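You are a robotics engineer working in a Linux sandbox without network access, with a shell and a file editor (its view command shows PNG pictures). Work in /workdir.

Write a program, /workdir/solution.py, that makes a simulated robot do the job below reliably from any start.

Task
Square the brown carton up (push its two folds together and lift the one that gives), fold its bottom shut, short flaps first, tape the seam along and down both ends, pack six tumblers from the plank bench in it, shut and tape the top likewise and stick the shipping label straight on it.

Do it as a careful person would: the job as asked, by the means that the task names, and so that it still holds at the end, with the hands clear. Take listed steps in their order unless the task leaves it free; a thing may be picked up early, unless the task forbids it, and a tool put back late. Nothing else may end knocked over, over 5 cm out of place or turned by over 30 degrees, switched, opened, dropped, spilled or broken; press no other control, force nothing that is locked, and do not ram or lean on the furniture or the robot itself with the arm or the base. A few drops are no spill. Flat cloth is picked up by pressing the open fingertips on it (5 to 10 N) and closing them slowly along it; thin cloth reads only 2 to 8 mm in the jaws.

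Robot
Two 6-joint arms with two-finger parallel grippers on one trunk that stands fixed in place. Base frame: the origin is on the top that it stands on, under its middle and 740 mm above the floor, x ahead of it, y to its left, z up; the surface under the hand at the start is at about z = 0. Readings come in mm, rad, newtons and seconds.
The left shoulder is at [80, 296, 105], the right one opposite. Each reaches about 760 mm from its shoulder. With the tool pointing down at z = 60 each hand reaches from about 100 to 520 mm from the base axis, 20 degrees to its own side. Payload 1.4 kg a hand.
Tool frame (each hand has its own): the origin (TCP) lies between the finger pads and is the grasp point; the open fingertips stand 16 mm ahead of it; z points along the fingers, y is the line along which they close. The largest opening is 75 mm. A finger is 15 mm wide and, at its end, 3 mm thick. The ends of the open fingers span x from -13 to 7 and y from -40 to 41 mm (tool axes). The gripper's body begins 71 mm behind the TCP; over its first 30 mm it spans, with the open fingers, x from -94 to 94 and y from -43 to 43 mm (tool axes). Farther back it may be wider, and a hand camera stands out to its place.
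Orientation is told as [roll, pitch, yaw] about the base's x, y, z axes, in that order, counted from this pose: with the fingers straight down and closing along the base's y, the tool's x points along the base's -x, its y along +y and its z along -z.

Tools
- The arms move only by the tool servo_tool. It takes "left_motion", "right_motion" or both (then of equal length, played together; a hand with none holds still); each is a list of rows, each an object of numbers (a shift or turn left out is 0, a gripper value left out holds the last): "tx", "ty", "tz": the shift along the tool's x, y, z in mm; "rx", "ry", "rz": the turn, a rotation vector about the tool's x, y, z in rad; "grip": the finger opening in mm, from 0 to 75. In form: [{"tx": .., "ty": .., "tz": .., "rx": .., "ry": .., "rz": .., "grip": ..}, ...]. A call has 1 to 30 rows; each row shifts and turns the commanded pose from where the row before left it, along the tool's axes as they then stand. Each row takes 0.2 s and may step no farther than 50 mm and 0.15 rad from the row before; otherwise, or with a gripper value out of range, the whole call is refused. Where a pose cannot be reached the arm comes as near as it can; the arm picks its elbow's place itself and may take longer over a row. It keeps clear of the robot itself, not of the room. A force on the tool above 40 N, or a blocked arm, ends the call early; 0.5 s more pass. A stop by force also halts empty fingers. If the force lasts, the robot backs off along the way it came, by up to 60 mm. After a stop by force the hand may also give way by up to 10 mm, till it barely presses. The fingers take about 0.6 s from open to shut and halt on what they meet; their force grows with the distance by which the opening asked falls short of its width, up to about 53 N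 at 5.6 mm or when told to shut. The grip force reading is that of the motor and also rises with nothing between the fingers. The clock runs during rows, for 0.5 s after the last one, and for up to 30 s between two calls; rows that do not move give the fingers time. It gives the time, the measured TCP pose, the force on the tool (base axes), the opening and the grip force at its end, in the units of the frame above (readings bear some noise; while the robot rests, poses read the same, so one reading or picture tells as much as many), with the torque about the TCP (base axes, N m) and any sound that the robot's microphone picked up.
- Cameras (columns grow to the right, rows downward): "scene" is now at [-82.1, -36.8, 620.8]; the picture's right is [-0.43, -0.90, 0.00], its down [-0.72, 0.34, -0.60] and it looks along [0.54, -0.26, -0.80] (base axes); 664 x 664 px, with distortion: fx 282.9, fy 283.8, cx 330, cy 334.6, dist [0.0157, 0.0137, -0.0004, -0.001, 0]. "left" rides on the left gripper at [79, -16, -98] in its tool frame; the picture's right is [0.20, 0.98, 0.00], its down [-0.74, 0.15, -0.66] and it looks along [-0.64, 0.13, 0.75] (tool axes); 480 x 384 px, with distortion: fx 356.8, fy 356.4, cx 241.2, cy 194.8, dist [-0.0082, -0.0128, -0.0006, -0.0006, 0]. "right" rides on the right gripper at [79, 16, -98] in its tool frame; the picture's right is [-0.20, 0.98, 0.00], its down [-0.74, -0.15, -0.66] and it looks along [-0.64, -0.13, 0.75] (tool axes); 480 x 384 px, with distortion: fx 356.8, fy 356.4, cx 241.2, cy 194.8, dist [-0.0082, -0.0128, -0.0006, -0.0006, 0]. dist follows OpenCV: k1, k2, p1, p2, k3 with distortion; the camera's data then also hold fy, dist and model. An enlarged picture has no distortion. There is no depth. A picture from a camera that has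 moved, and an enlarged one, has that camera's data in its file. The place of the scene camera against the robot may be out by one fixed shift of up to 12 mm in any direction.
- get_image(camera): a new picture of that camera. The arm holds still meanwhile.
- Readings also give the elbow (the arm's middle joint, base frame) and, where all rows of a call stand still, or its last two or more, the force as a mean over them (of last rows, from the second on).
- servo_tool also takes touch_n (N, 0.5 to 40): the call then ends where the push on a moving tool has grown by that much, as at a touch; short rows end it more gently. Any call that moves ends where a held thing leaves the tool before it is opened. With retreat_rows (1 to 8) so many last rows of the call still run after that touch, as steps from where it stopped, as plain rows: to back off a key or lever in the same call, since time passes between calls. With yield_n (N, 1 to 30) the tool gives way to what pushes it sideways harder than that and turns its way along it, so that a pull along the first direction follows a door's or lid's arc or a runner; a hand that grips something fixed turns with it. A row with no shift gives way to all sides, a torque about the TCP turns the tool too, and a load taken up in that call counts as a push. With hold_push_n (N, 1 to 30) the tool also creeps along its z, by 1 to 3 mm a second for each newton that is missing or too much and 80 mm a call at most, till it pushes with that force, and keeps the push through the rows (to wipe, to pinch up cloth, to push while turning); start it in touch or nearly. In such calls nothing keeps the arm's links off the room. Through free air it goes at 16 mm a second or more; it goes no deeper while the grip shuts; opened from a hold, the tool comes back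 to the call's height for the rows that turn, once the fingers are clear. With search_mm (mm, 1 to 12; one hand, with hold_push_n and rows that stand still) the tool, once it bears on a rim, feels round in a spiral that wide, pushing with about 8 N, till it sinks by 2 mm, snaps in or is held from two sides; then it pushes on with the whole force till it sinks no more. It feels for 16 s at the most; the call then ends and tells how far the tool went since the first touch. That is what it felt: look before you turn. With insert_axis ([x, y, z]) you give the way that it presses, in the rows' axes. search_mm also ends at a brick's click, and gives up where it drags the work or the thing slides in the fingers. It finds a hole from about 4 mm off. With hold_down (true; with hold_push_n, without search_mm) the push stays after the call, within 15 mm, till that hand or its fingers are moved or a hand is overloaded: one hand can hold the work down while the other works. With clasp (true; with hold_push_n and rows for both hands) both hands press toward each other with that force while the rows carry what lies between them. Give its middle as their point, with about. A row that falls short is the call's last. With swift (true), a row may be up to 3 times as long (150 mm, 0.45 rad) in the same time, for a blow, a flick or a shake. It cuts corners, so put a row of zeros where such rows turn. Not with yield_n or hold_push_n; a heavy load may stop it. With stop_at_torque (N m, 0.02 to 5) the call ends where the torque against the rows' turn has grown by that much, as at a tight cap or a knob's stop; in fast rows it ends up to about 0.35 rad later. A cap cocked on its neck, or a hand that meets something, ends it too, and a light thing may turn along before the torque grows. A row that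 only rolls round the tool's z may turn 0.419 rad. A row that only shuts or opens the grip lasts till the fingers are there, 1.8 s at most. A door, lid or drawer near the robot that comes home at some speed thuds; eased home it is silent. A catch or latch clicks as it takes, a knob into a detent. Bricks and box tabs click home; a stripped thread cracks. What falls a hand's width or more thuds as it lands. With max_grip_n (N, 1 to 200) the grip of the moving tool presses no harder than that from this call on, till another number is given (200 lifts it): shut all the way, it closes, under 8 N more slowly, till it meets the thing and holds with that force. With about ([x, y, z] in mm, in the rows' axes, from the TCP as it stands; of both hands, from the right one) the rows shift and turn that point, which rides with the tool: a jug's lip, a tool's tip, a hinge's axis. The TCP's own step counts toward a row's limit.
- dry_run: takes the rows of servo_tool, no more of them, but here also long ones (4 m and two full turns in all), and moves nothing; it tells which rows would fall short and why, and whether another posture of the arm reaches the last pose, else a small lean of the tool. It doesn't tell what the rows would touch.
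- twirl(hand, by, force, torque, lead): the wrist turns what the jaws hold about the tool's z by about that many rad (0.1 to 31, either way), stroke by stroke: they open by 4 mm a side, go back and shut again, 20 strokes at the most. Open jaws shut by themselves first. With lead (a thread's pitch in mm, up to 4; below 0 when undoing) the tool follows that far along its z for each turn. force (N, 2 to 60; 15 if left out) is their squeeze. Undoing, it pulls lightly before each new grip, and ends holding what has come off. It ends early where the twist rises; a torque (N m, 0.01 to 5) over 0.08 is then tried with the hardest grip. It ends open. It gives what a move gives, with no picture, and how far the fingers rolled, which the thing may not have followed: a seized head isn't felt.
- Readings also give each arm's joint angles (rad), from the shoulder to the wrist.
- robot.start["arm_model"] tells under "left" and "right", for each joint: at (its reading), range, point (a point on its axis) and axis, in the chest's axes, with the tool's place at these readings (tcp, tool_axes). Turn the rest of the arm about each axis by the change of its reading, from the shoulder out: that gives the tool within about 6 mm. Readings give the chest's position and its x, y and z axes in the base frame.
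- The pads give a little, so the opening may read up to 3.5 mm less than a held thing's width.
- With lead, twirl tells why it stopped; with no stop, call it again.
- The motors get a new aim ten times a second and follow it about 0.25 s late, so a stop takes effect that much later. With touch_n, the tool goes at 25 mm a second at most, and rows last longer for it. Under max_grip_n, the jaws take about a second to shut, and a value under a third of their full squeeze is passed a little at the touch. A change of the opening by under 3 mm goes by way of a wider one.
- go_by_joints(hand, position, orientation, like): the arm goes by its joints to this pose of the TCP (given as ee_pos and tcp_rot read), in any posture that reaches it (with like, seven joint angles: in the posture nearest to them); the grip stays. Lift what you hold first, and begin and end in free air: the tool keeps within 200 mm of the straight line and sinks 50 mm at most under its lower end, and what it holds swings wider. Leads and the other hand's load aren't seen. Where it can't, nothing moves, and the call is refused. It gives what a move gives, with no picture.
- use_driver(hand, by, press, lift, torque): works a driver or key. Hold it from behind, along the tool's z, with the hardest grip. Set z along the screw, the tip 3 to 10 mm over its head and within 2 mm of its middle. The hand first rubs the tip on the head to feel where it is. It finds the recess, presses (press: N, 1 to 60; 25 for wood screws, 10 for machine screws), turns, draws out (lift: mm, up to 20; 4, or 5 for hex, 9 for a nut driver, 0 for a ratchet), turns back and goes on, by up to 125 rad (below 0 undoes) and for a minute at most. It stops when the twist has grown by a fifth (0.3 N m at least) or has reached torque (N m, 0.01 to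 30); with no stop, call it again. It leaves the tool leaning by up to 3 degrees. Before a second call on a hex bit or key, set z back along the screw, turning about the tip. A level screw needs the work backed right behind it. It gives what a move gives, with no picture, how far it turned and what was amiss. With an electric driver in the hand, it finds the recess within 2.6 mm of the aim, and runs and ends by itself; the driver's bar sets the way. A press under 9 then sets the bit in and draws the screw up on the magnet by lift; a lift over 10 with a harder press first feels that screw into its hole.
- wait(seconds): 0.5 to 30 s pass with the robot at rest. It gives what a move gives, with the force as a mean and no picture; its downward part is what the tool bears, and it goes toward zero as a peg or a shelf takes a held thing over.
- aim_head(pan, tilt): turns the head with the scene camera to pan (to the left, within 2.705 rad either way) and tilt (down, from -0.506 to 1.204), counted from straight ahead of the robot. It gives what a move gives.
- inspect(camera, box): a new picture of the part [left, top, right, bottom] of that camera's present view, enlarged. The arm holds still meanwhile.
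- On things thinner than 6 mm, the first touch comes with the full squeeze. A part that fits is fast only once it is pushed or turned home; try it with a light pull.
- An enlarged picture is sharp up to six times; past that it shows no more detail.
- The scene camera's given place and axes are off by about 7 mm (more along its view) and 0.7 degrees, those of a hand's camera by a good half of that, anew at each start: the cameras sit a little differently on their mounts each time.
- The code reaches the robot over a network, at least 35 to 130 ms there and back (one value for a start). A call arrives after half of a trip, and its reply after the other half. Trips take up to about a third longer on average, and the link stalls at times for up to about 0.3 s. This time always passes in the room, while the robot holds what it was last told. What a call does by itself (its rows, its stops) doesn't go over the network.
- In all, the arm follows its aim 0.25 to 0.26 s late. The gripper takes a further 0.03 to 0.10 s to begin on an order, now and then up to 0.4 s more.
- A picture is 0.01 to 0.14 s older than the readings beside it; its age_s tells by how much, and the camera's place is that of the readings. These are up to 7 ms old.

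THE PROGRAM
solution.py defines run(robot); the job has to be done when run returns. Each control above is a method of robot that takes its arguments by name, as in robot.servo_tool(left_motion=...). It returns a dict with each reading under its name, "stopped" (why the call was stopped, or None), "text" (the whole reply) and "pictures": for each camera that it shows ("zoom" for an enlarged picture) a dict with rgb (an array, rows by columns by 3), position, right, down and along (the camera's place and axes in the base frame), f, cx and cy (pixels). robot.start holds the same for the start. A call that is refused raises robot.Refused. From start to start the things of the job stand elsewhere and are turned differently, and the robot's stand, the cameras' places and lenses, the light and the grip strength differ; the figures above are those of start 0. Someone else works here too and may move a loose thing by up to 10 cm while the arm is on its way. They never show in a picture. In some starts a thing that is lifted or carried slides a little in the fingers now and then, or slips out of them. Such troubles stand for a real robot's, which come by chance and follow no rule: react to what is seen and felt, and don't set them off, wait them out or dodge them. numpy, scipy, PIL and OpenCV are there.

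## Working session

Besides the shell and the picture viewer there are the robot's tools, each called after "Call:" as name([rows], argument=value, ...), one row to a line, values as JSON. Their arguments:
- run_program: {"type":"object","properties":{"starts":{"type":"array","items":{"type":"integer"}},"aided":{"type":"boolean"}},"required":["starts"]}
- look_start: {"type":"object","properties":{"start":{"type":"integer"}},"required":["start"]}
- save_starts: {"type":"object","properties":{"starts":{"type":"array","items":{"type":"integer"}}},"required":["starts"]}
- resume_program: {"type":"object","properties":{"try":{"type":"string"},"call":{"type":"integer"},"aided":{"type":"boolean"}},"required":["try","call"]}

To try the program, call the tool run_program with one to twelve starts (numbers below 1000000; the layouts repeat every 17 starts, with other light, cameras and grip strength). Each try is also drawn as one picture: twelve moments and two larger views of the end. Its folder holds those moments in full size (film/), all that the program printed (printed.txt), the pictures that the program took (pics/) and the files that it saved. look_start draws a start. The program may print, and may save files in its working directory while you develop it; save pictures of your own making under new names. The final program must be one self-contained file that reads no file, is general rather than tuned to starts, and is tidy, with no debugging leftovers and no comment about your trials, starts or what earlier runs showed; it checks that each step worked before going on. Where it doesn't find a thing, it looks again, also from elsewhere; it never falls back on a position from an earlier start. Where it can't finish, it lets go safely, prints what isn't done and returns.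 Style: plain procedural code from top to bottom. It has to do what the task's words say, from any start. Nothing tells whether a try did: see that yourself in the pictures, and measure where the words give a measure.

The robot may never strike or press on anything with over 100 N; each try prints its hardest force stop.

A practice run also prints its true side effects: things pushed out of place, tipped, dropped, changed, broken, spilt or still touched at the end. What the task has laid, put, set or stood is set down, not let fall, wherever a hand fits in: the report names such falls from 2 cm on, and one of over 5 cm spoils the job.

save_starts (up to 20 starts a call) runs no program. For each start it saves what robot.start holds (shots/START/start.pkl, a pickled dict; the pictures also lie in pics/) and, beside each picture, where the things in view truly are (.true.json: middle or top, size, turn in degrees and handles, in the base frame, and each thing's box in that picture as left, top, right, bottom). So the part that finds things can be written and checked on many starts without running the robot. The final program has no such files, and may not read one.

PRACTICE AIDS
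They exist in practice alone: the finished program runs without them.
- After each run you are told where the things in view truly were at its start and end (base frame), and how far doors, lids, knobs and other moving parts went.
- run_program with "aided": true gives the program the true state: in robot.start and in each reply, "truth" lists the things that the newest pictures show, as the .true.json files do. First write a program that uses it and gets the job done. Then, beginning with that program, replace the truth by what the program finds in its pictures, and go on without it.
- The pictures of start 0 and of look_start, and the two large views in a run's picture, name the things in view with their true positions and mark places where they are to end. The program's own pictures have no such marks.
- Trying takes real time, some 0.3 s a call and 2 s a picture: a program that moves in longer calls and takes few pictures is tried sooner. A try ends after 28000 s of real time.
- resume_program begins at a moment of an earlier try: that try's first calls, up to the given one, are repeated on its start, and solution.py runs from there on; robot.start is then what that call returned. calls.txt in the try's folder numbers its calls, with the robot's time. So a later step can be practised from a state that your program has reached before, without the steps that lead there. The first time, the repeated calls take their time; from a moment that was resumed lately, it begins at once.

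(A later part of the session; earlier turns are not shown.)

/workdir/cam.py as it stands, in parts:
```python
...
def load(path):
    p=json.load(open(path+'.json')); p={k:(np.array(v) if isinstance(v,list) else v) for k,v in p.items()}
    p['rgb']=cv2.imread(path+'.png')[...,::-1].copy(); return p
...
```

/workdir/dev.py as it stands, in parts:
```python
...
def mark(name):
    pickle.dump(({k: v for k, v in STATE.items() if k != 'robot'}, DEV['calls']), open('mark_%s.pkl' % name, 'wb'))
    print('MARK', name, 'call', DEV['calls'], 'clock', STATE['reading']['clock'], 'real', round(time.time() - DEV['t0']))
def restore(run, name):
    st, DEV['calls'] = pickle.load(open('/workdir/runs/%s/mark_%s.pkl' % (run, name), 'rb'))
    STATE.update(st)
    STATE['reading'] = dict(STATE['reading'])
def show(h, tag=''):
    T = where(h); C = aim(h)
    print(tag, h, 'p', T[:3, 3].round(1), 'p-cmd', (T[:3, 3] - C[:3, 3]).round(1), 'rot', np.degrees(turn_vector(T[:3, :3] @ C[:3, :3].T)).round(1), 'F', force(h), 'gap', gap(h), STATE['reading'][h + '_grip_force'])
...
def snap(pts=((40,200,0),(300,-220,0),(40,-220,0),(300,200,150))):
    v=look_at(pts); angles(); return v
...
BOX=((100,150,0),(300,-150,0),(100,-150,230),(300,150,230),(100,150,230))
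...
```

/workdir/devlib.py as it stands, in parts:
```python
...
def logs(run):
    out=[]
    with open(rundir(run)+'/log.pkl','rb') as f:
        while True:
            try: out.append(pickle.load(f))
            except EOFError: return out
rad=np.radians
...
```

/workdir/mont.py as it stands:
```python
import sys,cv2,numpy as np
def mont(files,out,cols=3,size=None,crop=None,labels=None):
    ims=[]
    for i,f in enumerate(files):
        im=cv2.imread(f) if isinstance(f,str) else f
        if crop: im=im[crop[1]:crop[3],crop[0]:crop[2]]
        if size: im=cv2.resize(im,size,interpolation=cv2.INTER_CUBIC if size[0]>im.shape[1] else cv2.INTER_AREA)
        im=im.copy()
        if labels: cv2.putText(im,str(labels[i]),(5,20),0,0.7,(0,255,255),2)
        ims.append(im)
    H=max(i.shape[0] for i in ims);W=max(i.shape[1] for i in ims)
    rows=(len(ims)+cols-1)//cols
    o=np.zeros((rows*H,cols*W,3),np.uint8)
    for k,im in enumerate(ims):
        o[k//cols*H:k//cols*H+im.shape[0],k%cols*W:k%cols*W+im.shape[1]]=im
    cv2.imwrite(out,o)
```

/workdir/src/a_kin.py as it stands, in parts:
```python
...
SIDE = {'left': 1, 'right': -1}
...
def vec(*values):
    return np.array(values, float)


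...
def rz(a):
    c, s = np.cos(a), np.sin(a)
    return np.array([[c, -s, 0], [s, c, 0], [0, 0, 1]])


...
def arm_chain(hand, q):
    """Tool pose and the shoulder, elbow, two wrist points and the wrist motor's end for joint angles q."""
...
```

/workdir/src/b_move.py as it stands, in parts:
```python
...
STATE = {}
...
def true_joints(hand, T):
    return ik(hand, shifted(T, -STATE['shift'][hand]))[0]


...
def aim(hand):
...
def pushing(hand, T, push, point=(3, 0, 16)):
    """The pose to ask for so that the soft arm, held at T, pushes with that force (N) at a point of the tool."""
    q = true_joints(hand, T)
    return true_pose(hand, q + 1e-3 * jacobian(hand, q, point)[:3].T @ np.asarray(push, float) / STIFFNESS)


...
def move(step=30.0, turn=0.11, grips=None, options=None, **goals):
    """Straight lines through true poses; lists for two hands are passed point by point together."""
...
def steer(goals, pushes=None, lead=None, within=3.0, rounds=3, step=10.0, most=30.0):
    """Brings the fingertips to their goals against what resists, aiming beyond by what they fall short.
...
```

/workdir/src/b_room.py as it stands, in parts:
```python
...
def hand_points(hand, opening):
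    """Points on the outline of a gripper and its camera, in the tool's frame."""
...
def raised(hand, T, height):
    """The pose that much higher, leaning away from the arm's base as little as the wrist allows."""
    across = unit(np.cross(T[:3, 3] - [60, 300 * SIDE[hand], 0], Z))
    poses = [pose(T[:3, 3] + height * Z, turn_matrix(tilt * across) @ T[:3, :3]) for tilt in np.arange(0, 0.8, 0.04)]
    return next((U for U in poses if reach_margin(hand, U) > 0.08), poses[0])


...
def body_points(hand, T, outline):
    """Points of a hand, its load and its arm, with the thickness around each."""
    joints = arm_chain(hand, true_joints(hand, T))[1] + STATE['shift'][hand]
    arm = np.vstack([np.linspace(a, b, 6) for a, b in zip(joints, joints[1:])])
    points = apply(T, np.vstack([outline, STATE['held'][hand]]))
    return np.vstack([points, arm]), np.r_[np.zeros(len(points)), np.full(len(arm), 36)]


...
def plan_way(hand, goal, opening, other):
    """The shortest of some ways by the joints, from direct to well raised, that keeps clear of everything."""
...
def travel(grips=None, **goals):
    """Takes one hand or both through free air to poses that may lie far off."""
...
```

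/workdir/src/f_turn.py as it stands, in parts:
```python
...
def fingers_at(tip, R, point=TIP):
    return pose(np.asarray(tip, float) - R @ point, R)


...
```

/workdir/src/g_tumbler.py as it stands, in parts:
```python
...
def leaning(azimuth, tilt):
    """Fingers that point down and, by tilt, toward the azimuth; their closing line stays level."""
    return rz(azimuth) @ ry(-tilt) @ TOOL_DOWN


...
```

```bash
cd /workdir; cat dev.py e.py devlib.py build.py b o dry.py sheet.py
```

```text
# ---- development harness (never part of the final program)
import pickle, time, json, os, traceback
np.set_printoptions(precision=2, suppress=True, linewidth=220)
DEV = {'calls': 0, 't0': time.time()}
class Counted:
    def __init__(s, robot): s._r = robot; s.start = robot.start; s.Refused = robot.Refused
    def __getattr__(s, name):
        f = getattr(s._r, name)
        def g(**kw):
            DEV['calls'] += 1
            r = f(**kw)
            if name == 'servo_tool':
                with open('log.pkl', 'ab') as o: pickle.dump((DEV['calls'], dict(STATE['command']), {k: v for k, v in r.items() if k != 'pictures'}), o)
            return r
        return g
def DEV_VIEW(name, view):
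    os.makedirs('views', exist_ok=True)
    pickle.dump({k: v for k, v in view.items() if k != 'rgb'} | {'name': name, 'truth': STATE.get('truth'), 'hands': {h: where(h) for h in SIDE}, 'q': {h: ik(h, read_pose(h))[0] for h in SIDE}, 'gaps': {h: gap(h) for h in SIDE}}, open('views/%03d.pkl' % DEV['calls'], 'wb'))
    view['call'] = DEV['calls']
    cv2.imwrite('views/%03d.png' % DEV['calls'], view['rgb'][..., ::-1], [cv2.IMWRITE_PNG_COMPRESSION, 1])
def mark(name):
    pickle.dump(({k: v for k, v in STATE.items() if k != 'robot'}, DEV['calls']), open('mark_%s.pkl' % name, 'wb'))
    print('MARK', name, 'call', DEV['calls'], 'clock', STATE['reading']['clock'], 'real', round(time.time() - DEV['t0']))
def restore(run, name):
    st, DEV['calls'] = pickle.load(open('/workdir/runs/%s/mark_%s.pkl' % (run, name), 'rb'))
    STATE.update(st)
    STATE['reading'] = dict(STATE['reading'])
def show(h, tag=''):
    T = where(h); C = aim(h)
    print(tag, h, 'p', T[:3, 3].round(1), 'p-cmd', (T[:3, 3] - C[:3, 3]).round(1), 'rot', np.degrees(turn_vector(T[:3, :3] @ C[:3, :3].T)).round(1), 'F', force(h), 'gap', gap(h), STATE['reading'][h + '_grip_force'])
def truth(*keys):
    return [t for t in (STATE.get('truth') or []) if any(k in t['name'] for k in keys)]
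def angles():
    short = lambda n: ''.join({'back': 'K', 'bottom': 'b', 'top': 't', 'flap': '', 'wall': ''}.get(w, w[0].upper()) for w in n.split()[2:]) or 'C'
    print('  ', ' '.join(sorted('%s=%s' % (short(t['name']), t.get('now') if 'now' in t else (t.get('centre') or t.get('top'), t.get('yaw'), t.get('tilt'))) for t in truth('brown carton'))).replace('.0,', ',').replace(', ', ','))
def down(yaw=0, tilt=0, az=None):
    az = yaw if az is None else az
    return rz(az) @ ry(-tilt) @ rz(yaw - az) @ TOOL_DOWN
def goto(grips=None, **ps):
    qs = {}
    for h, T in ps.items():
        q = true_joints(h, T); assert reach_margin(h, T) > 0, (h, T, q); qs[h] = q
    return swing(grips, **qs)
def run(robot):
    begin(Counted(robot))
    try:
        experiment()
    except Exception:
        print(traceback.format_exc()[-1200:])
    mark('end')
def dirn(az,t): return vec(np.sin(t)*np.cos(az),np.sin(t)*np.sin(az),-np.cos(t))
def tipped(tip,R): return pose(np.asarray(tip,float)-R@[3,0,16],R)
def hand_pts(h,g=0):
    P=[]
    for s in (1,-1):
        for x,z,th in ((7,16,2),(-4,16,2),(7,-15,7),(-35,-15,7),(7,-40,18),(-62,-42,18),(-92,-58,27),(-92,-70,27),(7,-58,27),(7,-70,27),(-45,-58,27)):
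            P+=[(x,s*g/2,z),(x,s*(g/2+th),z)]
        P+=[(x,s*43,z) for x in (-92,-45,5) for z in (-70,-95)]
    P+=[(-44+30*np.cos(a),30*np.sin(a),z) for a in np.arange(0,6.28,0.785) for z in (-120,-150,-190)]
    cy=-16*SIDE[h]
    P+=[(90+a,cy+b,-116+c) for a,b,c in ((18,0,0),(-18,0,0),(0,15,0),(0,-15,0),(0,0,18),(0,0,-18))]+[(x,cy/2,-123) for x in (10,35,60)]
    return np.array(P,float)
def clear(h,T,g=0):
    P=apply(T,hand_pts(h,g)); q,m=ik(h,T); J=arm_chain(h,q)[1]
    body=P[hand_pts(h,g)[:,2]<-30]
    def seg(a,b):
        t=np.clip((P-a)@(b-a)/((b-a)@(b-a)),0,1); return np.linalg.norm(P-a-t[:,None]*(b-a),axis=1).min()
    return dict(reach=round(m,2),bench=round(body[:,2].min()),base=round(seg(vec(60,300*SIDE[h],0),vec(60,300*SIDE[h],110))-50),upper=round(seg(J[0],J[1])-35),mast=round(seg(vec(0,0,0),vec(0,0,600))-45))
def wedge(az,t,up=1):
    """closing line in the vertical plane of the tilt"""
    a=dirn(az,t); return tool_axes(a,up*Z)
rad=np.radians
def snap(pts=((40,200,0),(300,-220,0),(40,-220,0),(300,200,150))):
    v=look_at(pts); angles(); return v
def tip(h,y=0): return apply(where(h),[3,y,16])
def feel(h,by,n=9,y=0):
    s=move(**{h:shifted(aim(h),by)},step=5,options={'touch_n':n}); print('feel',h,tip(h,y).round(1),bool(s)); return tip(h,y)
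def at(p,R,local): return pose(np.asarray(p,float)-R@np.asarray(local,float),R)
ROLLER=vec(231,-34,0)
def gun_at(p,az,e):
    d=vec(np.cos(az),np.sin(az),0); u=-(np.cos(e)*d+np.sin(e)*Z); w=-np.sin(e)*d+np.cos(e)*Z
    return at(p,np.column_stack([u,w,np.cross(u,w)]),ROLLER)
def wrench(h):
    qc=ik(h,STATE['command'][h])[0]; q=ik(h,read_pose(h))[0]
    return ((q-qc)*STIFFNESS).round(2)
def gunpose(): return where('right')@inverse(STATE['grip'])
def gshow(tag=''):
    G=gunpose(); print(tag,'roller',apply(G,ROLLER).round(1),'elev',np.degrees(np.arcsin(-G[2,0])).round(1),'lean',np.degrees(np.arcsin(G[2,2])).round(1),'F',force('right'),'gap',gap('right'),[l for l in STATE['reading']['text'].split('\n') if 'sound' in l or 'heard' in l])
def gun_cmd(p,az,e,F=(0,0,0)):
    return pushing('right',gun_at(p,az,rad(e))@STATE['grip'],F,apply(inverse(STATE['grip']),ROLLER))
def eye(h,p,target,roll=0):
    """tool pose whose camera sits at p and looks at target; best roll"""
    M=inverse(read_pose(h))@camera_from(STATE['start_pics'][h])['T'] if 0 else CAM_IN_TOOL[h]
    best=None
    for r in np.arange(-3.1,3.1,0.1):
        T=pose(p,tool_axes(np.asarray(target,float)-p,Z+1e-3)@rz(r))@inverse(M); m=reach_margin(h,T); c=clear(h,T,0)
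        sc=min(m,0.4)+0.002*T[2,3] if c['bench']>25 and c['base']>30 and c['upper']>30 and c['mast']>0 and T[2,3]>40 and m>0.05 else -9
        if best is None or sc>best[0]: best=(sc,T)
    assert best[0]>-9
    return best[1]
CAM_IN_TOOL={h:pose((79,-16*s,-98),Rotation.from_matrix(np.array([[0.2*s,0.98,0],[-0.74,0.15*s,-0.66],[-0.64,0.13*s,0.75]]).T).as_matrix()) for h,s in SIDE.items()}
def gun_on(p,d,N,e):
    d=unit(d); N=unit(N); e=rad(e); u=-(np.cos(e)*d+np.sin(e)*N); w=-np.sin(e)*d+np.cos(e)*N
    return at(p,np.column_stack([u,w,np.cross(u,w)]),ROLLER)
def gun_push(G,F=(0,0,0)): return pushing('right',G@STATE['grip'],F,apply(inverse(STATE['grip']),ROLLER))
def said():
    t=[l for l in STATE['reading']['text'].split('\n') if not l.startswith(('left_','right_','clock','chest','head'))]
    print('SAID',[l[:160] for l in t][:4])
def take_gun():
    G=pose((87,-527,29),rz(rad(15))); grip=pose((25,0,-2),np.diag([1.,-1,-1])@ry(0.17)); T=G@grip
    goto({'right':65},right=shifted(T,90*Z)); move(right=T,step=15)
    set_grip('right',0,max_grip_n=200); STATE['grip']=inverse(G)@where('right')
    STATE['load']['right']=(3.6,apply(inverse(STATE['grip']),(105,10,0)))
    move(right=shifted(T,110*Z),step=15)
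def find_R(h,tips,azs,tilts,g=0,extra=None):
    best=None
    for az in azs:
        for t in tilts:
            for r in np.arange(-3.1,3.1,0.2):
                R=down(az,t)@rz(r); sc=9
                for p in tips:
                    T=tipped(p,R); m=reach_margin(h,T)
                    if m<0.03: sc=-9; break
                    c=clear(h,T,g); sc=min(sc,m,(c['bench']-10)/100,(c['base']-25)/100,(c['upper']-25)/100,(c['mast']+10)/100)
                    if extra: sc=min(sc,extra(T))
                if best is None or sc>best[0]: best=(sc,R,az,t,r)
    print('find_R',np.round([best[0],*best[2:]],2)); return best[1]
def carry(c0,a0,c1,a1,half,z,opening=45,lean=0.65):
    def P(s,h,out=0,dz=0,F=0):
        a=a0+s*(a1-a0); inw=-SIDE[h]*vec(np.cos(a),np.sin(a),0)
        return pushing(h,on_wall(vec(*(c0+s*(c1-c0)),z+dz)-(half+out)*inw,inw,0*Z,lean),F*inw)
    print([round(room(h,P(s,h,o,dz),hand_points(h,opening))) for h in SIDE for s,o,dz in ((0,12,60),(0,12,0),(1,12,0))])
    goto({h:opening for h in SIDE},**{h:P(0,h,12,60) for h in SIDE}); move(**{h:P(0,h,12) for h in SIDE})
    move(step=8,**{h:[P(0,h,F=5),P(0,h,0,8,5),P(1,h,0,8,5),P(1,h,F=5),P(1,h,15)] for h in SIDE})
def rect(a,b,fw=X): return np.array([s*a*fw+t*b*Z for s in (1,-1) for t in (1,-1)])
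BOX=((100,150,0),(300,-150,0),(100,-150,230),(300,150,230),(100,150,230))
def flap_pose(hinge,inw,th,r,lean,F=0,lift=0):
    th=rad(th); along=np.cos(th)*Z+np.sin(th)*inw; n=np.cos(th)*inw-np.sin(th)*Z
    return on_wall(hinge+r*along-(2+lift)*n,inw,0*Z,np.pi/2-rad(lean)),F*n

def palm(p,inw,lean=0.12): return on_wall(p,inw,0*Z,lean)
DRY=os.getcwd()=='/tmp/dry'
def true_carton(expect):
    if DRY: return expect
    t=truth('carton inside')[0]; yaw=rad(t['yaw']); e=np.arctan2(expect[1,0],expect[0,0])
    return pose((*t['top'][:2],0),rz(e+wrap(2*(yaw-e))/2))
def experiment():
    restore('038_start2','packed')
    STATE['solids'].pop('carton')
    carry(vec(196,-6),rad(89),vec(200,-40),rad(100),74,52,opening=45,lean=0.65)
    move(**{h:shifted(aim(h),vec(0,SIDE[h]*20,70)) for h in SIDE}); park('left','right'); snap(BOX)
    C=true_carton(pose((200,-40,0),rz(rad(10)))); STATE['solids']['carton']=solid((*C[:2,3],84),rad(10),(208,148,168))
    STATE['C']=C; mark('moved')
    RL=leaning(-np.pi/2,0.35); RR=leaning(rad(60),0.9)@rz(-1.0); Q=C[:3,:3]
    L=lambda i,z: C@fingers_at((102-i-38,25,91+z),RL)
    R=lambda i,z: C@fingers_at((-102+i,0,91+z),RR)
    travel({'left':75,'right':0},left=raised('left',L(-18,48),50),right=raised('right',R(-20,46),50))
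    steer({'left':L(-10,48),'right':R(-12,46)},rounds=2)
    F=lambda h,v: {'left':Q@vec(-h,0,-v),'right':Q@vec(h,0,-v)}
    lead=steer({'left':L(14,48),'right':R(14,46)},F(3,0),within=6); snap(BOX)
    lead=steer({'left':L(38,44),'right':R(35,42)},F(3,1),lead,within=5); snap(BOX)
    lead=steer({'left':L(48,36),'right':R(33,2)},{'left':Q@vec(-2,0,-2),'right':vec(0,0,-6)},{'left':lead['left'],'right':0*Z},within=6,rounds=2); snap(BOX)
    lead=steer({'left':L(62,16)},{'left':Q@vec(-1,0,-3)},lead,rounds=4); snap(BOX)
    lead=steer({'left':L(64,2)},{'left':Q@vec(0,0,-4)},lead,rounds=1); snap(BOX)
    move(step=15,right=[R(30,15),R(-5,35),raised('right',R(-20,46),50)]); snap(BOX); show('left')
    STATE['lead']=lead; mark('holding')
    def P(h,i,z):
        inw=-SIDE[h]*Y; return C@fingers_at(vec(0,0,95+z)-(72-i)*inw,rz(0.45*SIDE[h])@leaning(-SIDE[h]*np.pi/2,rad(60 if h=='right' else 50)))
    travel(right=raised('right',P('right',-25,45),40))
    steer({'right':P('right',-10,45)},rounds=1)
    l=steer({'right':P('right',15,45)},{'right':3*Q@Y},within=6); snap(BOX)
    l=steer({'right':P('right',38,40)},{'right':3*Q@Y-Z},l,within=6); snap(BOX)
    move(step=10,right=pushing('right',P('right',42,2),-7*Z)); snap(BOX); show('right')
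    move(step=15,left=[L(64,15),L(64,95)]); snap(BOX)
    mark('one')
    move(left=raised('left',P('left',-25,45),55),grips={'left':0})
    steer({'left':P('left',-10,45)},rounds=1)
    l=steer({'left':P('left',15,45)},{'left':-3*Q@Y},within=6); snap(BOX)
    l=steer({'left':P('left',38,40)},{'left':-3*Q@Y-Z},l,within=6); snap(BOX)
    move(step=10,left=pushing('left',P('left',42,2),-7*Z)); snap(BOX); show('left')
    move(step=15,**{h:[P(h,35,30),P(h,10,55),P(h,-20,70)] for h in SIDE}); snap(BOX)
import glob,pickle,sys
exec(''.join(open(f).read() for f in sorted(glob.glob('/workdir/src/*.py'))))
np.set_printoptions(precision=2,suppress=True,linewidth=220)
from mont import mont
def rundir(r): return sorted(glob.glob(f'/workdir/runs/{r}*'))[-1]
def loadview(run,n):
    d=rundir(run); v=pickle.load(open(f'{d}/views/{n:03d}.pkl','rb'))
    v['rgb']=cv2.imread(f'{d}/views/{n:03d}.png')[...,::-1].copy(); return v
def viewlist(run): return sorted(int(f.split('/')[-1][:-4]) for f in glob.glob(rundir(run)+'/views/*.pkl'))
def down(yaw=0, tilt=0, az=None):
    az = yaw if az is None else az
    return rz(az) @ ry(-tilt) @ rz(yaw - az) @ TOOL_DOWN
def logs(run):
    out=[]
    with open(rundir(run)+'/log.pkl','rb') as f:
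        while True:
            try: out.append(pickle.load(f))
            except EOFError: return out
rad=np.radians
def blank(): STATE.update(sag=np.zeros(6), load={h:(0,None) for h in SIDE}, offset={h:np.zeros(6) for h in SIDE}, shift={h:np.zeros(3) for h in SIDE},held={h:np.zeros((0,3)) for h in SIDE},solids={})
def dense(hand,g):
    P=hand_points(hand,g); ex=[]
    for s in (1,-1):
        prof=[(16,2,-4),(0,4.5,-19),(-15,7,-35),(-28,12,-48),(-42,18,-62),(-50,22,-77),(-58,27,-92),(-70,27,-92)]
        ex+=[(x,s*min(g/2+th,56),z) for z,th,x0 in prof for x in np.linspace(x0,7,6)]
        ex+=[(x,s*43,z) for z in (-75,-95) for x in np.linspace(-92,5,6)]
    return np.vstack([P,ex])
import sys,glob
src=''.join(open(f).read() for f in sorted(glob.glob('/workdir/src/*.py')))
if sys.argv[1]=='final':
    src='\n'.join(l for l in src.split('\n') if '# DEV' not in l)
else:
    src=src.replace('\ndef run(robot)','\ndef final_run(robot)')+'\n'+open('/workdir/dev.py').read()+'\n'+open(sys.argv[1]).read()
compile(src,'solution.py','exec')
open('/workdir/solution.py','w').write(src)
#!/bin/bash
cd /workdir; python3 build.py e.py && python3 dry.py
#!/bin/bash
d=$(ls -d /workdir/runs/* | tail -1); echo $d; grep -v '^$' $d/printed.txt | cut -c1-${1:-330}
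# kinematic dry run of solution.py (dev experiments that restore a mark)
import os,sys,pickle,numpy as np
os.makedirs('/tmp/dry',exist_ok=True); os.chdir('/tmp/dry')
g={}; exec(compile(open('/workdir/solution.py').read(),'solution.py','exec'),g)
S=g['STATE']; R=g['Rotation']
class Fake:
    class Refused(Exception): pass
    start=pickle.load(open('/workdir/shots/2/start.pkl','rb'))
    def servo_tool(s,left_motion=None,right_motion=None,**kw):
        r=dict(S['reading']); out=[]
        for h,m in (('left',left_motion),('right',right_motion)):
            if not m: continue
            T=S['command'][h]; r[h+'_ee_pos']=list(T[:3,3]); r[h+'_tcp_rot']=list(R.from_matrix(T[:3,:3]@g['TOOL_DOWN']).as_euler('xyz'))
            rooms=[]
            for row in m[::-1]:
                if np.linalg.norm([row['tx'],row['ty'],row['tz']])>50 or np.linalg.norm([row['rx'],row['ry'],row['rz']])>0.15: print('   ROW TOO LONG',h,row)
                rooms.append(g['room'](h,g['to_true'](h,T),g['hand_points'](h,row.get('grip',r[h+'_finger_gap']))))
                T=T@g['inverse'](g['pose']([row['tx'],row['ty'],row['tz']],g['turn_matrix']([row['rx'],row['ry'],row['rz']])))
            if 'grip' in m[-1]: r[h+'_finger_gap']=m[-1]['grip']
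            if min(rooms)<8: out.append('%s room %d (row %d/%d)'%(h,min(rooms),len(m)-np.argmin(rooms),len(m)))
            n=len(m)
        r['clock']+=0.2*n+0.7; r['stopped']=None; r['text']=''
        if out: print('   call',g['DEV']['calls'],*out)
        return r
    def __getattr__(s,n): return lambda **kw: S['reading']
def look(*a,**k): g['DEV']['calls']+=1; return None
for n in ('look','look_at','snap'): g[n]=look
for n in ('show','gshow','said','angles'): g[n]=lambda *a,**k:None
g['run'](Fake())
# usage: sheet.py run first last cols size
import sys,glob,cv2
from mont import mont
d=sorted(glob.glob(f'/workdir/runs/{sys.argv[1]}*'))[-1]
a=sys.argv[2]; cols=int(sys.argv[3]); sz=int(sys.argv[4])
fs=sorted(glob.glob(d+'/views/*.png'),key=lambda f:int(f.split('/')[-1].split('.')[0]))
num=lambda f:int(f.split('/')[-1].split('.')[0])
if a.startswith('last'): fs=fs[-int(a[4:]):]
elif '-' in a: lo,hi=map(int,a.split('-')); fs=[f for f in fs if lo<=num(f)<=hi]
else: fs=[f for f in fs if num(f) in map(int,a.split(','))]
ims=[]
for f in fs:
    im=cv2.imread(f); k=sz/im.shape[1]; ims.append(cv2.resize(im,None,fx=k,fy=k,interpolation=cv2.INTER_AREA if k<1 else cv2.INTER_CUBIC))
mont(ims,'/workdir/v/a.png',cols,labels=[num(f) for f in fs]); print(len(fs),'pictures')
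```

```bash
cd /workdir; ls runs | tail -50; cat runs/040_start2/printed.txt | tail -60
```

```text
002_start1
003_start9
004_start9
005_start0
005_start12
005_start13
005_start2
005_start6
005_start7
006_start12
006_start13
007_start13
008_start2
009_start2
010_start2
011_start2
012_start2
013_start2
014_start2
015_start2
016_start2
017_start2
018_start2
019_start2
020_start2
021_start2
022_start2
023_start2
024_start2
025_start2
026_start2
027_start2
028_start2
029_start2
030_start2
031_start2
032_start2
033_start2
034_start2
035_start2
036_start2
037_start2
038_start2
039_start2
040_start2
[24, 28, 26, 39, 38, 43]
   C=([183,31,47.0],10,88) Ft=1.4 I=([196,-41,11.0],10,None) K=90.2 Kt=1.4 Lt=1.3 Rt=-0.2
MARK moved call 372 clock 740.7 real 14
      short [ 1. -2.  8.] [-3.  0. -1.]
      short [ 0. -1. -1.] [-1.  0. -0.]
      short [-4.  1.  4.] [ 3. -5. -4.]
      short [-3. -0.  4.] [-0. -2. -5.]
   C=([182,31,47.0],11,88) Ft=1.4 I=([196,-41,10.0],11,None) Kt=1.4 L=89.8 Lt=23.4 R=89.8 Rb=89.6 Rt=11.0
      short [-10.  -4.   2.] [-3.  2. -1.]
      short [ 2. -3.  2.] [-3.  3.  1.]
   C=([159,27,50.0],16,90) Ft=1.4 I=([179,-42,10.0],16,None) K=90.2 Kt=1.3 L=89.8 Lt=59.4 R=89.8 Rt=22.0
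      short [ 0.  1. -5.] [-2. 11. 12.]
      short [ 2. -3. -2.] [-2.  8. 11.]
   C=([150,23,50.0],17,90) Ft=1.4 I=([171,-46,10.0],17,None) K=90.2 Kt=1.3 L=89.8 Lb=89.6 Lt=104.6 Rt=25.7
      short [-7.  0. -2.]
      short [-2.  0.  2.]
      short [ 1. -0.  3.]
      short [ 1. -0.  2.]
   C=([146,23,47.0],17,88) Ft=1.4 I=([168,-47,10.0],17,None) K=90.2 Kt=1.3 L=89.8 Lb=89.6 Lt=104.0 Rt=62.1
      short [ 2.  0. -3.]
   C=([146,23,47.0],17,88) Ft=1.4 I=([168,-47,10.0],17,None) K=90.2 Kt=1.3 L=89.8 Lb=89.6 Lt=104.0 Rt=80.6
   C=([146,23,47.0],17,88) Fb=87.9 Ft=1.4 I=([168,-47,10.0],17,None) Kt=1.3 Lt=60.2 R=89.8 Rb=89.6 Rt=82.8
 left p [187.9 -14.1 110.9] p-cmd [18.6 -3.8  9.3] rot [-1.5 -4.4  0.9] F [3.2 1.1 5.6] gap 75.2 0.9
MARK holding call 393 clock 763.0 real 49
   tight way right 11 17
   STOP ['right hand out of reach, approached as far as the arm can: row 9 (row 9: the arm would meet the other arm; short by 33.0 mm and 0.105 rad)']
Traceback (most recent call last):
  File "solution.py", line 837, in run
    experiment()
    ~~~~~~~~~~^^
  File "solution.py", line 960, in experiment
    travel(right=raised('right',P('right',-25,45),40))
    ~~~~~~^^^^^^^^^^^^^^^^^^^^^^^^^^^^^^^^^^^^^^^^^^^^
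  File "solution.py", line 432, in travel
    raise Trouble('an arm met something on its way')
<run_path>.Trouble: an arm met something on its way

MARK end call 394 clock 766.6 real 54
```

```bash
cd /workdir; cat > t.py <<'EOF'
from devlib import *
st,_=pickle.load(open('runs/040_start2/mark_holding.pkl','rb')); STATE.update(st)
C=STATE['C']
def P(h,i,z):
    inw=-SIDE[h]*Y; return C@fingers_at(vec(0,0,95+z)-(72-i)*inw,rz(0.45*SIDE[h])@leaning(-SIDE[h]*np.pi/2,rad(60 if h=='right' else 50)))
other=body_points('left',aim('left'),hand_points('left',75))
path=plan_way('right',raised('right',P('right',-25,45),40),0,other)
print('left chain',arm_chain('left',true_joints('left',aim('left')))[1].round())
n=len(hand_points('left',75))
for k,T in enumerate(path):
    p,t=body_points('right',T,hand_points('right',0)); D=cdist(p,other[0])-t[:,None]-other[1]
    i,j=np.unravel_index(D.argmin(),D.shape); print(k+1,round(D.min()),i-n,j-n,p[i].round(),other[0][j].round(),true_joints('right',T))
print(arm_chain('right',true_joints('right',path[8]))[1].round())
L=logs('040')[-1]; print(L[2]['text'])
EOF
python3 t.py
```

```text
   tight way right 11 17
left chain [[ 65. 281. 105.]
 [ 69. 265. 369.]
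 [135.  22. 351.]
 [141.   1. 281.]
 [159. -66. 302.]]
1 70 -56 -36 [ 64. -54. 218.] [130. -32. 206.] [ 2.   -0.68  2.1   0.91  2.08 -0.45]
2 89 -35 23 [  71. -104.  325.] [187. -69. 295.] [ 2.   -0.66  1.98  0.94  2.01 -0.45]
3 103 -35 23 [  65. -103.  354.] [187. -69. 295.] [ 2.   -0.64  1.85  0.96  1.94 -0.45]
4 117 -56 14 [ 23. -44. 320.] [166.  10. 316.] [ 2.   -0.63  1.73  0.99  1.87 -0.45]
5 130 -56 11 [ 11. -47. 355.] [163.  19. 344.] [ 2.   -0.61  1.61  1.01  1.8  -0.45]
6 93 -56 11 [ 50. -43. 354.] [163.  19. 344.] [ 1.81 -0.61  1.61  1.02  1.74 -0.48]
7 62 -56 11 [ 90. -45. 352.] [163.  19. 344.] [ 1.61 -0.61  1.61  1.02  1.68 -0.51]
8 44 -54 11 [123. -48. 360.] [163.  19. 344.] [ 1.42 -0.62  1.62  1.02  1.61 -0.53]
9 24 -80 23 [161. -67. 349.] [187. -69. 295.] [ 1.23 -0.62  1.62  1.02  1.55 -0.56]
10 21 -80 23 [194. -87. 349.] [187. -69. 295.] [ 1.03 -0.62  1.62  1.02  1.49 -0.59]
11 42 -80 23 [ 225. -111.  349.] [187. -69. 295.] [ 0.84 -0.63  1.62  1.02  1.42 -0.62]
12 73 -78 23 [ 249. -132.  358.] [187. -69. 295.] [ 0.64 -0.63  1.62  1.02  1.36 -0.65]
13 106 -78 23 [ 271. -164.  358.] [187. -69. 295.] [ 0.45 -0.63  1.63  1.03  1.3  -0.68]
14 133 -61 23 [ 196. -195.  407.] [187. -69. 295.] [ 0.25 -0.64  1.63  1.03  1.23 -0.71]
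15 109 -74 23 [ 256. -179.  359.] [187. -69. 295.] [ 0.25 -0.66  1.76  1.01  1.13 -0.71]
16 83 -74 23 [ 247. -168.  324.] [187. -69. 295.] [ 0.25 -0.69  1.89  0.98  1.03 -0.71]
17 62 -70 23 [ 215. -158.  325.] [187. -69. 295.] [ 0.25 -0.72  2.02  0.96  0.93 -0.71]
18 48 -68 23 [ 193. -147.  327.] [187. -69. 295.] [ 0.25 -0.74  2.14  0.94  0.83 -0.71]
19 41 -68 23 [ 182. -145.  299.] [187. -69. 295.] [ 0.25 -0.77  2.27  0.92  0.73 -0.71]
[[  67. -281.  105.]
 [  15. -426.  320.]
 [  73. -263.  503.]
 [  96. -200.  471.]
 [ 106. -171.  536.]]
clock: 766.6
left_ee_pos: [165.2, -42.3, 128.4]
left_tcp_rot: [0.052, -0.492, -1.384]
left_force: [2.5, 0.0, 6.0]
left_torque: [0.18, -0.24, 0.06]
left_finger_gap: 75.2
left_grip_force: 0.9
left_joint angles: [1.286, 0.04, 0.0, 1.805, 0.803, 1.578, -0.086]
left_elbow: [68.0, 270.5, 369.6]
right_ee_pos: [130.3, -62.0, 360.7]
right_tcp_rot: [-0.805, -0.876, 2.301]
right_force: [-1.9, 0.1, -1.0]
right_torque: [0.05, 0.0, -0.06]
right_finger_gap: 0.0
right_grip_force: 44.2
right_joint angles: [1.386, -0.602, 0.0, 1.627, 1.005, 1.588, -0.532]
right_elbow: [36.8, -425.5, 322.9]
right hand out of reach, approached as far as the arm can: row 9 (row 9: the arm would meet the other arm; short by 33.0 mm and 0.105 rad)
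right joints allow a turn about the tool's z of: [0.0, 0.0]
chest position: [-0.1, 0.1, 105.0]
chest axes: [[1.0, 0.0, 0.0], [0.0, 1.0, 0.0], [0.0, 0.0, 1.0]]
head pan, tilt: [-0.248, 0.998]
```

```bash
cd /workdir; python3 sheet.py 040 last6 3 480; ls runs/040_start2 runs/040_start2/film
```

```text
6 pictures
runs/040_start2:
calls.txt
film
film.png
log.pkl
mark_end.pkl
mark_holding.pkl
mark_moved.pkl
pics
printed.txt
solution.py
views

runs/040_start2/film:
00_727s.png
01_727s.png
02_727s.png
03_767s.png
04_767s.png
05_767s.png
06_767s.png
07_767s.png
08_767s.png
09_767s.png
10_767s.png
11_767s.png
```

View /workdir/v/a.png

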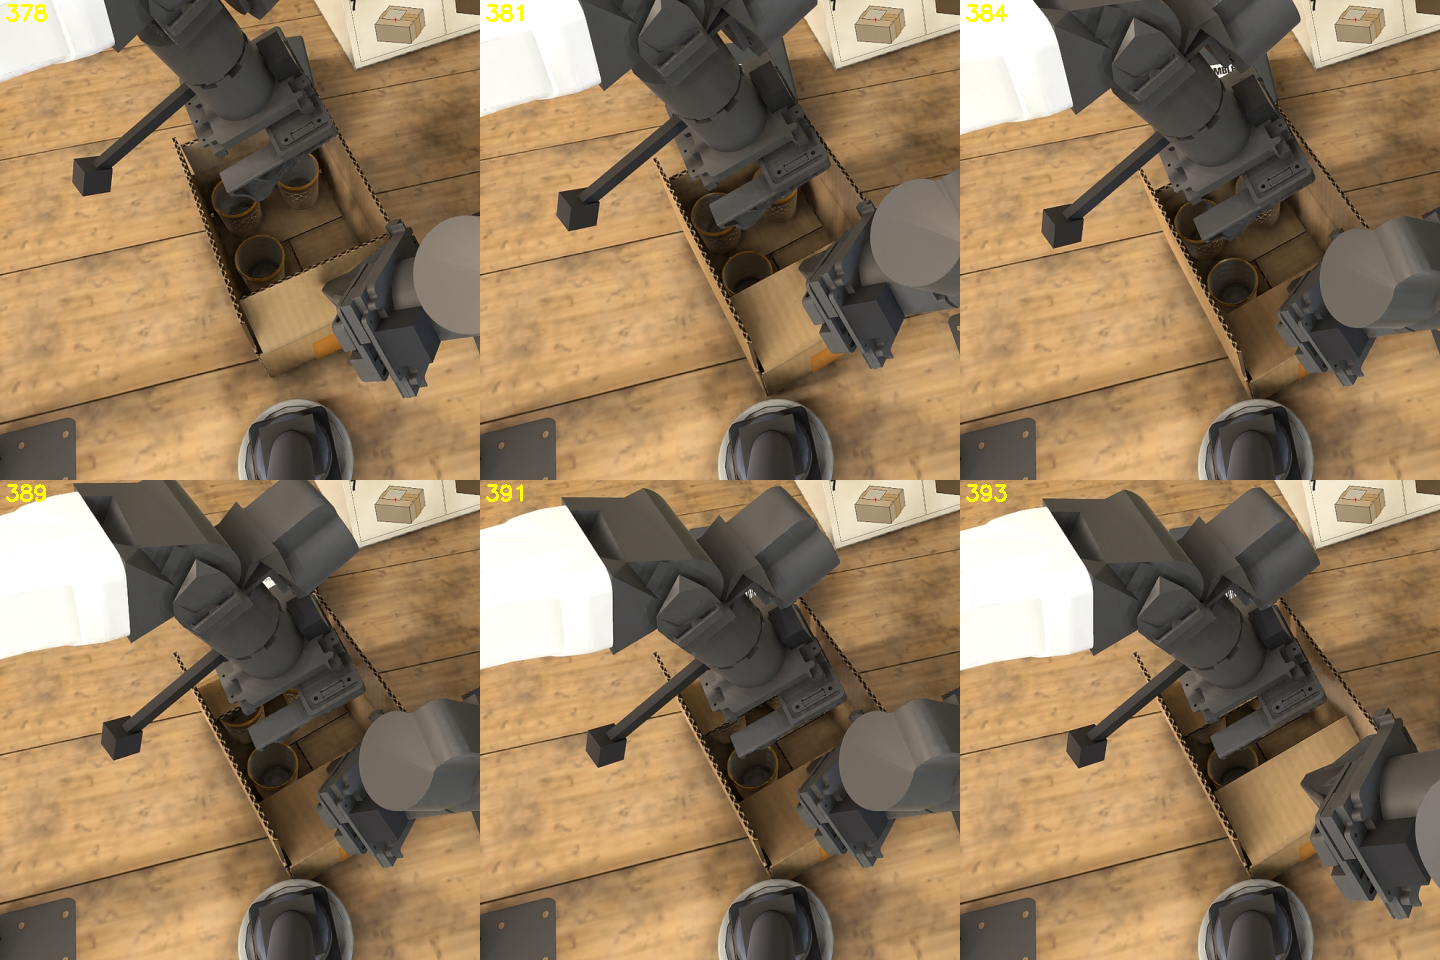

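```bash
cd /workdir; cat > e.py <<'EOF'
def experiment():
    restore('040_start2','moved')
    C=STATE['C']
    RL=leaning(-np.pi/2,0.35); RR=leaning(rad(60),0.9)@rz(-1.0); Q=C[:3,:3]
    L=lambda i,z: C@fingers_at((102-i-38,25,91+z),RL)
    R=lambda i,z: C@fingers_at((-102+i,10,91+z),RR)
    travel({'left':75,'right':0},left=raised('left',L(-18,48),50),right=raised('right',R(-20,46),50))
    move(step=15,left=L(-18,0),right=R(-20,46))
    steer({'left':L(-3,0),'right':R(-12,46)},rounds=2)
    l=steer({'right':R(14,46)},{'right':3*Q@X},within=6); snap(BOX)
    l=steer({'right':R(35,42)},{'right':3*Q@X-Z},l,within=5); snap(BOX)
    move(step=10,right=pushing('right',R(36,0),-6*Z)); snap(BOX); show('right')
    up=lambda: (move(step=10,right=[R(36,20),R(20,45)]), snap(BOX))
    dn=lambda: (move(step=10,right=[R(36,30),pushing('right',R(36,0),-6*Z)]), snap(BOX))
    up(); dn(); STATE['robot'].wait(seconds=10); up(); dn(); STATE['robot'].wait(seconds=30); up()
    STATE['robot'].wait(seconds=10); snap(BOX); dn()
    mark('pinned')
EOF
./b
```

```text
      short [ 0. -0.  0.] [-0.  0. -0.]
      short [-10.   3.  -3.]
      short [-0. -0.  0.]
      short [1. 2. 5.]
      short [-0.  0. -0.]
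MARK pinned call 399 clock 770.5000000000001 real 0
MARK end call 399 clock 770.5000000000001 real 1
```

Call:
resume_program(try="040_start2", call=372, aided=true)

```text
start 2: the program ran to its end; ended at 822 s after 27 calls; force stops 0; side effects: carton right is still touched; carton left top is still touched; carton right top is still touched; picture: runs/041_start2/film.png
truly, at the start (base frame, mm): tumbler middle [269.0, 6.0, 29.0], turned -106.0 degrees; brown carton inside top [144.0, -153.0, 74.0], turned -86.0 degrees; tumbler middle [337.0, 95.0, 29.0], turned -98.0 degrees; tumbler middle [184.0, 84.0, 29.0], turned -82.0 degrees; tumbler middle [309.0, 208.0, 29.0], turned -109.0 degrees; tumbler middle [212.0, 179.0, 29.0], turned -66.0 degrees; tumbler middle [186.0, 9.0, 29.0], turned -96.0 degrees; shipping label middle [384.0, -43.0, 75.0], turned -92.0 degrees; brown carton back top flap middle [275.0, -283.0, 11.0], turned to 0.0 degrees (shut 90.0, open 0.0); carton leaflet middle [591.0, -367.0, 133.0], turned -81.0 degrees; brown carton back wall middle [194.0, -289.0, 11.0], turned to 178.0 degrees (shut 90.0, open 0.0); brown carton front top flap middle [264.0, -143.0, 2.0], turned to 0.0 degrees (shut 90.0, open 0.0); brown carton left top flap middle [258.0, -114.0, 8.0], turned to 0.0 degrees (shut 90.0, open 0.0); label feeder middle [417.0, -45.0, 38.0], turned -92.0 degrees; red tape gun middle [173.0, -487.0, 29.0], turned 15.0 degrees; brown carton left wall middle [181.0, -120.0, 8.0], turned to 2.0 degrees (shut 90.0, open 0.0)
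truly, at the end (base frame, mm): brown carton middle [192.0, 33.0, 49.0], turned 11.0 degrees; tumbler middle [403.0, 362.0, 29.0], turned -66.0 degrees; brown carton inside top [206.0, -38.0, 10.0], turned 11.0 degrees; tumbler middle [288.0, -57.0, 39.0], turned -79.0 degrees; tumbler middle [197.0, 0.0, 33.0], turned -42.0 degrees; tumbler middle [272.0, 13.0, 38.0], turned -72.0 degrees; shipping label middle [384.0, -43.0, 75.0], turned -92.0 degrees; brown carton left top flap middle [139.0, -51.0, 79.0], turned to 110.2 degrees (shut 90.0, open 0.0); brown carton right top flap middle [304.0, -18.0, 127.0], turned to 2.4 degrees (shut 90.0, open 0.0); brown carton left wall middle [106.0, -58.0, 50.0], turned to 89.9 degrees (shut 90.0, open 0.0); brown carton right wall middle [306.0, -18.0, 50.0], turned to 89.9 degrees (shut 90.0, open 0.0); brown carton front top flap middle [192.0, 33.0, 130.0], turned to 1.3 degrees (shut 90.0, open 0.0); brown carton right bottom flap middle [271.0, -26.0, 8.0], turned to 89.6 degrees (shut 90.0, open 0.0); brown carton back top flap middle [220.0, -107.0, 132.0], turned to 1.3 degrees (shut 90.0, open 0.0); brown carton back wall middle [220.0, -108.0, 50.0], turned to 90.1 degrees (shut 90.0, open 0.0); brown carton front bottom flap middle [199.0, -3.0, 2.0], turned to 88.1 degrees (shut 90.0, open 0.0)
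truly, parts that move: brown carton back top flap turns from 90 (shut) to 0 (open) degrees: 0 at the start, 0 to 1.4 on the way, 1.3 at the end; brown carton back wall turns from 90 (shut) to 0 (open) degrees: 178 at the start, 90.1 to 178 on the way, 90.1 at the end; brown carton front top flap turns from 90 (shut) to 0 (open) degrees: 0 at the start, 0 to 1.4 on the way, 1.3 at the end; brown carton left top flap turns from 90 (shut) to 0 (open) degrees: 0 at the start, 0 to 110.2 on the way, 110.2 at the end; brown carton left wall turns from 90 (shut) to 0 (open) degrees: 2 at the start, 2 to 89.9 on the way, 89.9 at the end; brown carton right top flap turns from 90 (shut) to 0 (open) degrees: -0.2 at the start, -0.3 to 2.9 on the way, 2.4 at the end; brown carton front bottom flap turns from 90 (shut) to 0 (open) degrees: 87.8 at the start, 87.8 to 88.1 on the way, 88.1 at the end; brown carton back bottom flap turns from 90 (shut) to 0 (open) degrees: 89.6 at the start, 89.6 to 89.6 on the way, 89.6 at the end
      short [-2. -2.  5.] [-4.  1. -1.]
      short [ 3. -2.  4.] [-1.  0. -0.]
      short [ 1. -0. -1.]
   C=([191,34,47.0],11,88) Ft=1.4 I=([205,-38,11.0],11,None) Kt=1.3 L=89.8 Lt=12.4 R=89.8 Rb=89.6 Rt=2.3
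      short [ 0. -4. -8.]
      short [-3. -3. -3.]
   C=([194,35,47.0],11,88) Ft=1.4 I=([208,-37,10.0],11,None) Kt=1.3 L=89.8 Lt=37.9 R=89.8 Rb=89.6 Rt=2.5
   C=([194,35,47.0],11,88) Ft=1.4 I=([208,-37,10.0],11,None) L=89.8 Lb=89.6 Lt=76.6 R=89.8 Rb=89.6 Rt=2.5
 right p [118.4 -44.4 111. ] p-cmd [-0.1 30.1 38.9] rot [10.2 -0.2  1.3] F [-1.9  0.6  8.1] gap 0.0 43.9
   C=([194,34,48.0],11,88) Ft=1.4 I=([208,-37,10.0],11,None) Kt=1.3 L=89.8 Lt=38.0 R=89.8 Rb=89.6 Rt=2.5
   C=([194,34,47.0],11,88) Ft=1.4 I=([207,-37,10.0],11,None) L=89.8 Lb=89.6 Lt=95.1 R=89.8 Rb=89.6 Rt=2.5
   C=([193,33,49.0],11,89) Ft=1.4 I=([207,-38,10.0],11,None) Kt=1.3 L=89.8 Lt=57.3 R=89.8 Rb=89.6 Rt=2.5
   C=([193,33,49.0],11,89) Ft=1.4 I=([207,-38,10.0],11,None) L=89.8 Lb=89.6 Lt=107.0 R=89.8 Rb=89.6 Rt=2.4
   C=([192,33,49.0],11,89) Ft=1.4 I=([206,-38,10.0],11,None) Kt=1.3 L=89.8 Lt=64.8 R=89.8 Rb=89.6 Rt=2.4
   C=([192,33,49.0],11,89) Ft=1.3 I=([206,-38,10.0],11,None) Kt=1.3 L=89.9 Lt=64.8 R=89.9 Rb=89.6 Rt=2.4
   C=([192,33,49.0],11,89) Ft=1.3 I=([206,-38,10.0],11,None) L=89.9 Lb=89.6 Lt=110.2 R=89.9 Rb=89.6 Rt=2.4
MARK pinned call 399 clock 821.5 real 104
MARK end call 399 clock 821.5 real 104
```

```bash
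cd /workdir; ./o
```

```text
/workdir/runs/041_start2
      short [-2. -2.  5.] [-4.  1. -1.]
      short [ 3. -2.  4.] [-1.  0. -0.]
      short [ 1. -0. -1.]
   C=([191,34,47.0],11,88) Ft=1.4 I=([205,-38,11.0],11,None) Kt=1.3 L=89.8 Lt=12.4 R=89.8 Rb=89.6 Rt=2.3
      short [ 0. -4. -8.]
      short [-3. -3. -3.]
   C=([194,35,47.0],11,88) Ft=1.4 I=([208,-37,10.0],11,None) Kt=1.3 L=89.8 Lt=37.9 R=89.8 Rb=89.6 Rt=2.5
   C=([194,35,47.0],11,88) Ft=1.4 I=([208,-37,10.0],11,None) L=89.8 Lb=89.6 Lt=76.6 R=89.8 Rb=89.6 Rt=2.5
 right p [118.4 -44.4 111. ] p-cmd [-0.1 30.1 38.9] rot [10.2 -0.2  1.3] F [-1.9  0.6  8.1] gap 0.0 43.9
   C=([194,34,48.0],11,88) Ft=1.4 I=([208,-37,10.0],11,None) Kt=1.3 L=89.8 Lt=38.0 R=89.8 Rb=89.6 Rt=2.5
   C=([194,34,47.0],11,88) Ft=1.4 I=([207,-37,10.0],11,None) L=89.8 Lb=89.6 Lt=95.1 R=89.8 Rb=89.6 Rt=2.5
   C=([193,33,49.0],11,89) Ft=1.4 I=([207,-38,10.0],11,None) Kt=1.3 L=89.8 Lt=57.3 R=89.8 Rb=89.6 Rt=2.5
   C=([193,33,49.0],11,89) Ft=1.4 I=([207,-38,10.0],11,None) L=89.8 Lb=89.6 Lt=107.0 R=89.8 Rb=89.6 Rt=2.4
   C=([192,33,49.0],11,89) Ft=1.4 I=([206,-38,10.0],11,None) Kt=1.3 L=89.8 Lt=64.8 R=89.8 Rb=89.6 Rt=2.4
   C=([192,33,49.0],11,89) Ft=1.3 I=([206,-38,10.0],11,None) Kt=1.3 L=89.9 Lt=64.8 R=89.9 Rb=89.6 Rt=2.4
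   C=([192,33,49.0],11,89) Ft=1.3 I=([206,-38,10.0],11,None) L=89.9 Lb=89.6 Lt=110.2 R=89.9 Rb=89.6 Rt=2.4
MARK pinned call 399 clock 821.5 real 104
MARK end call 399 clock 821.5 real 104
```

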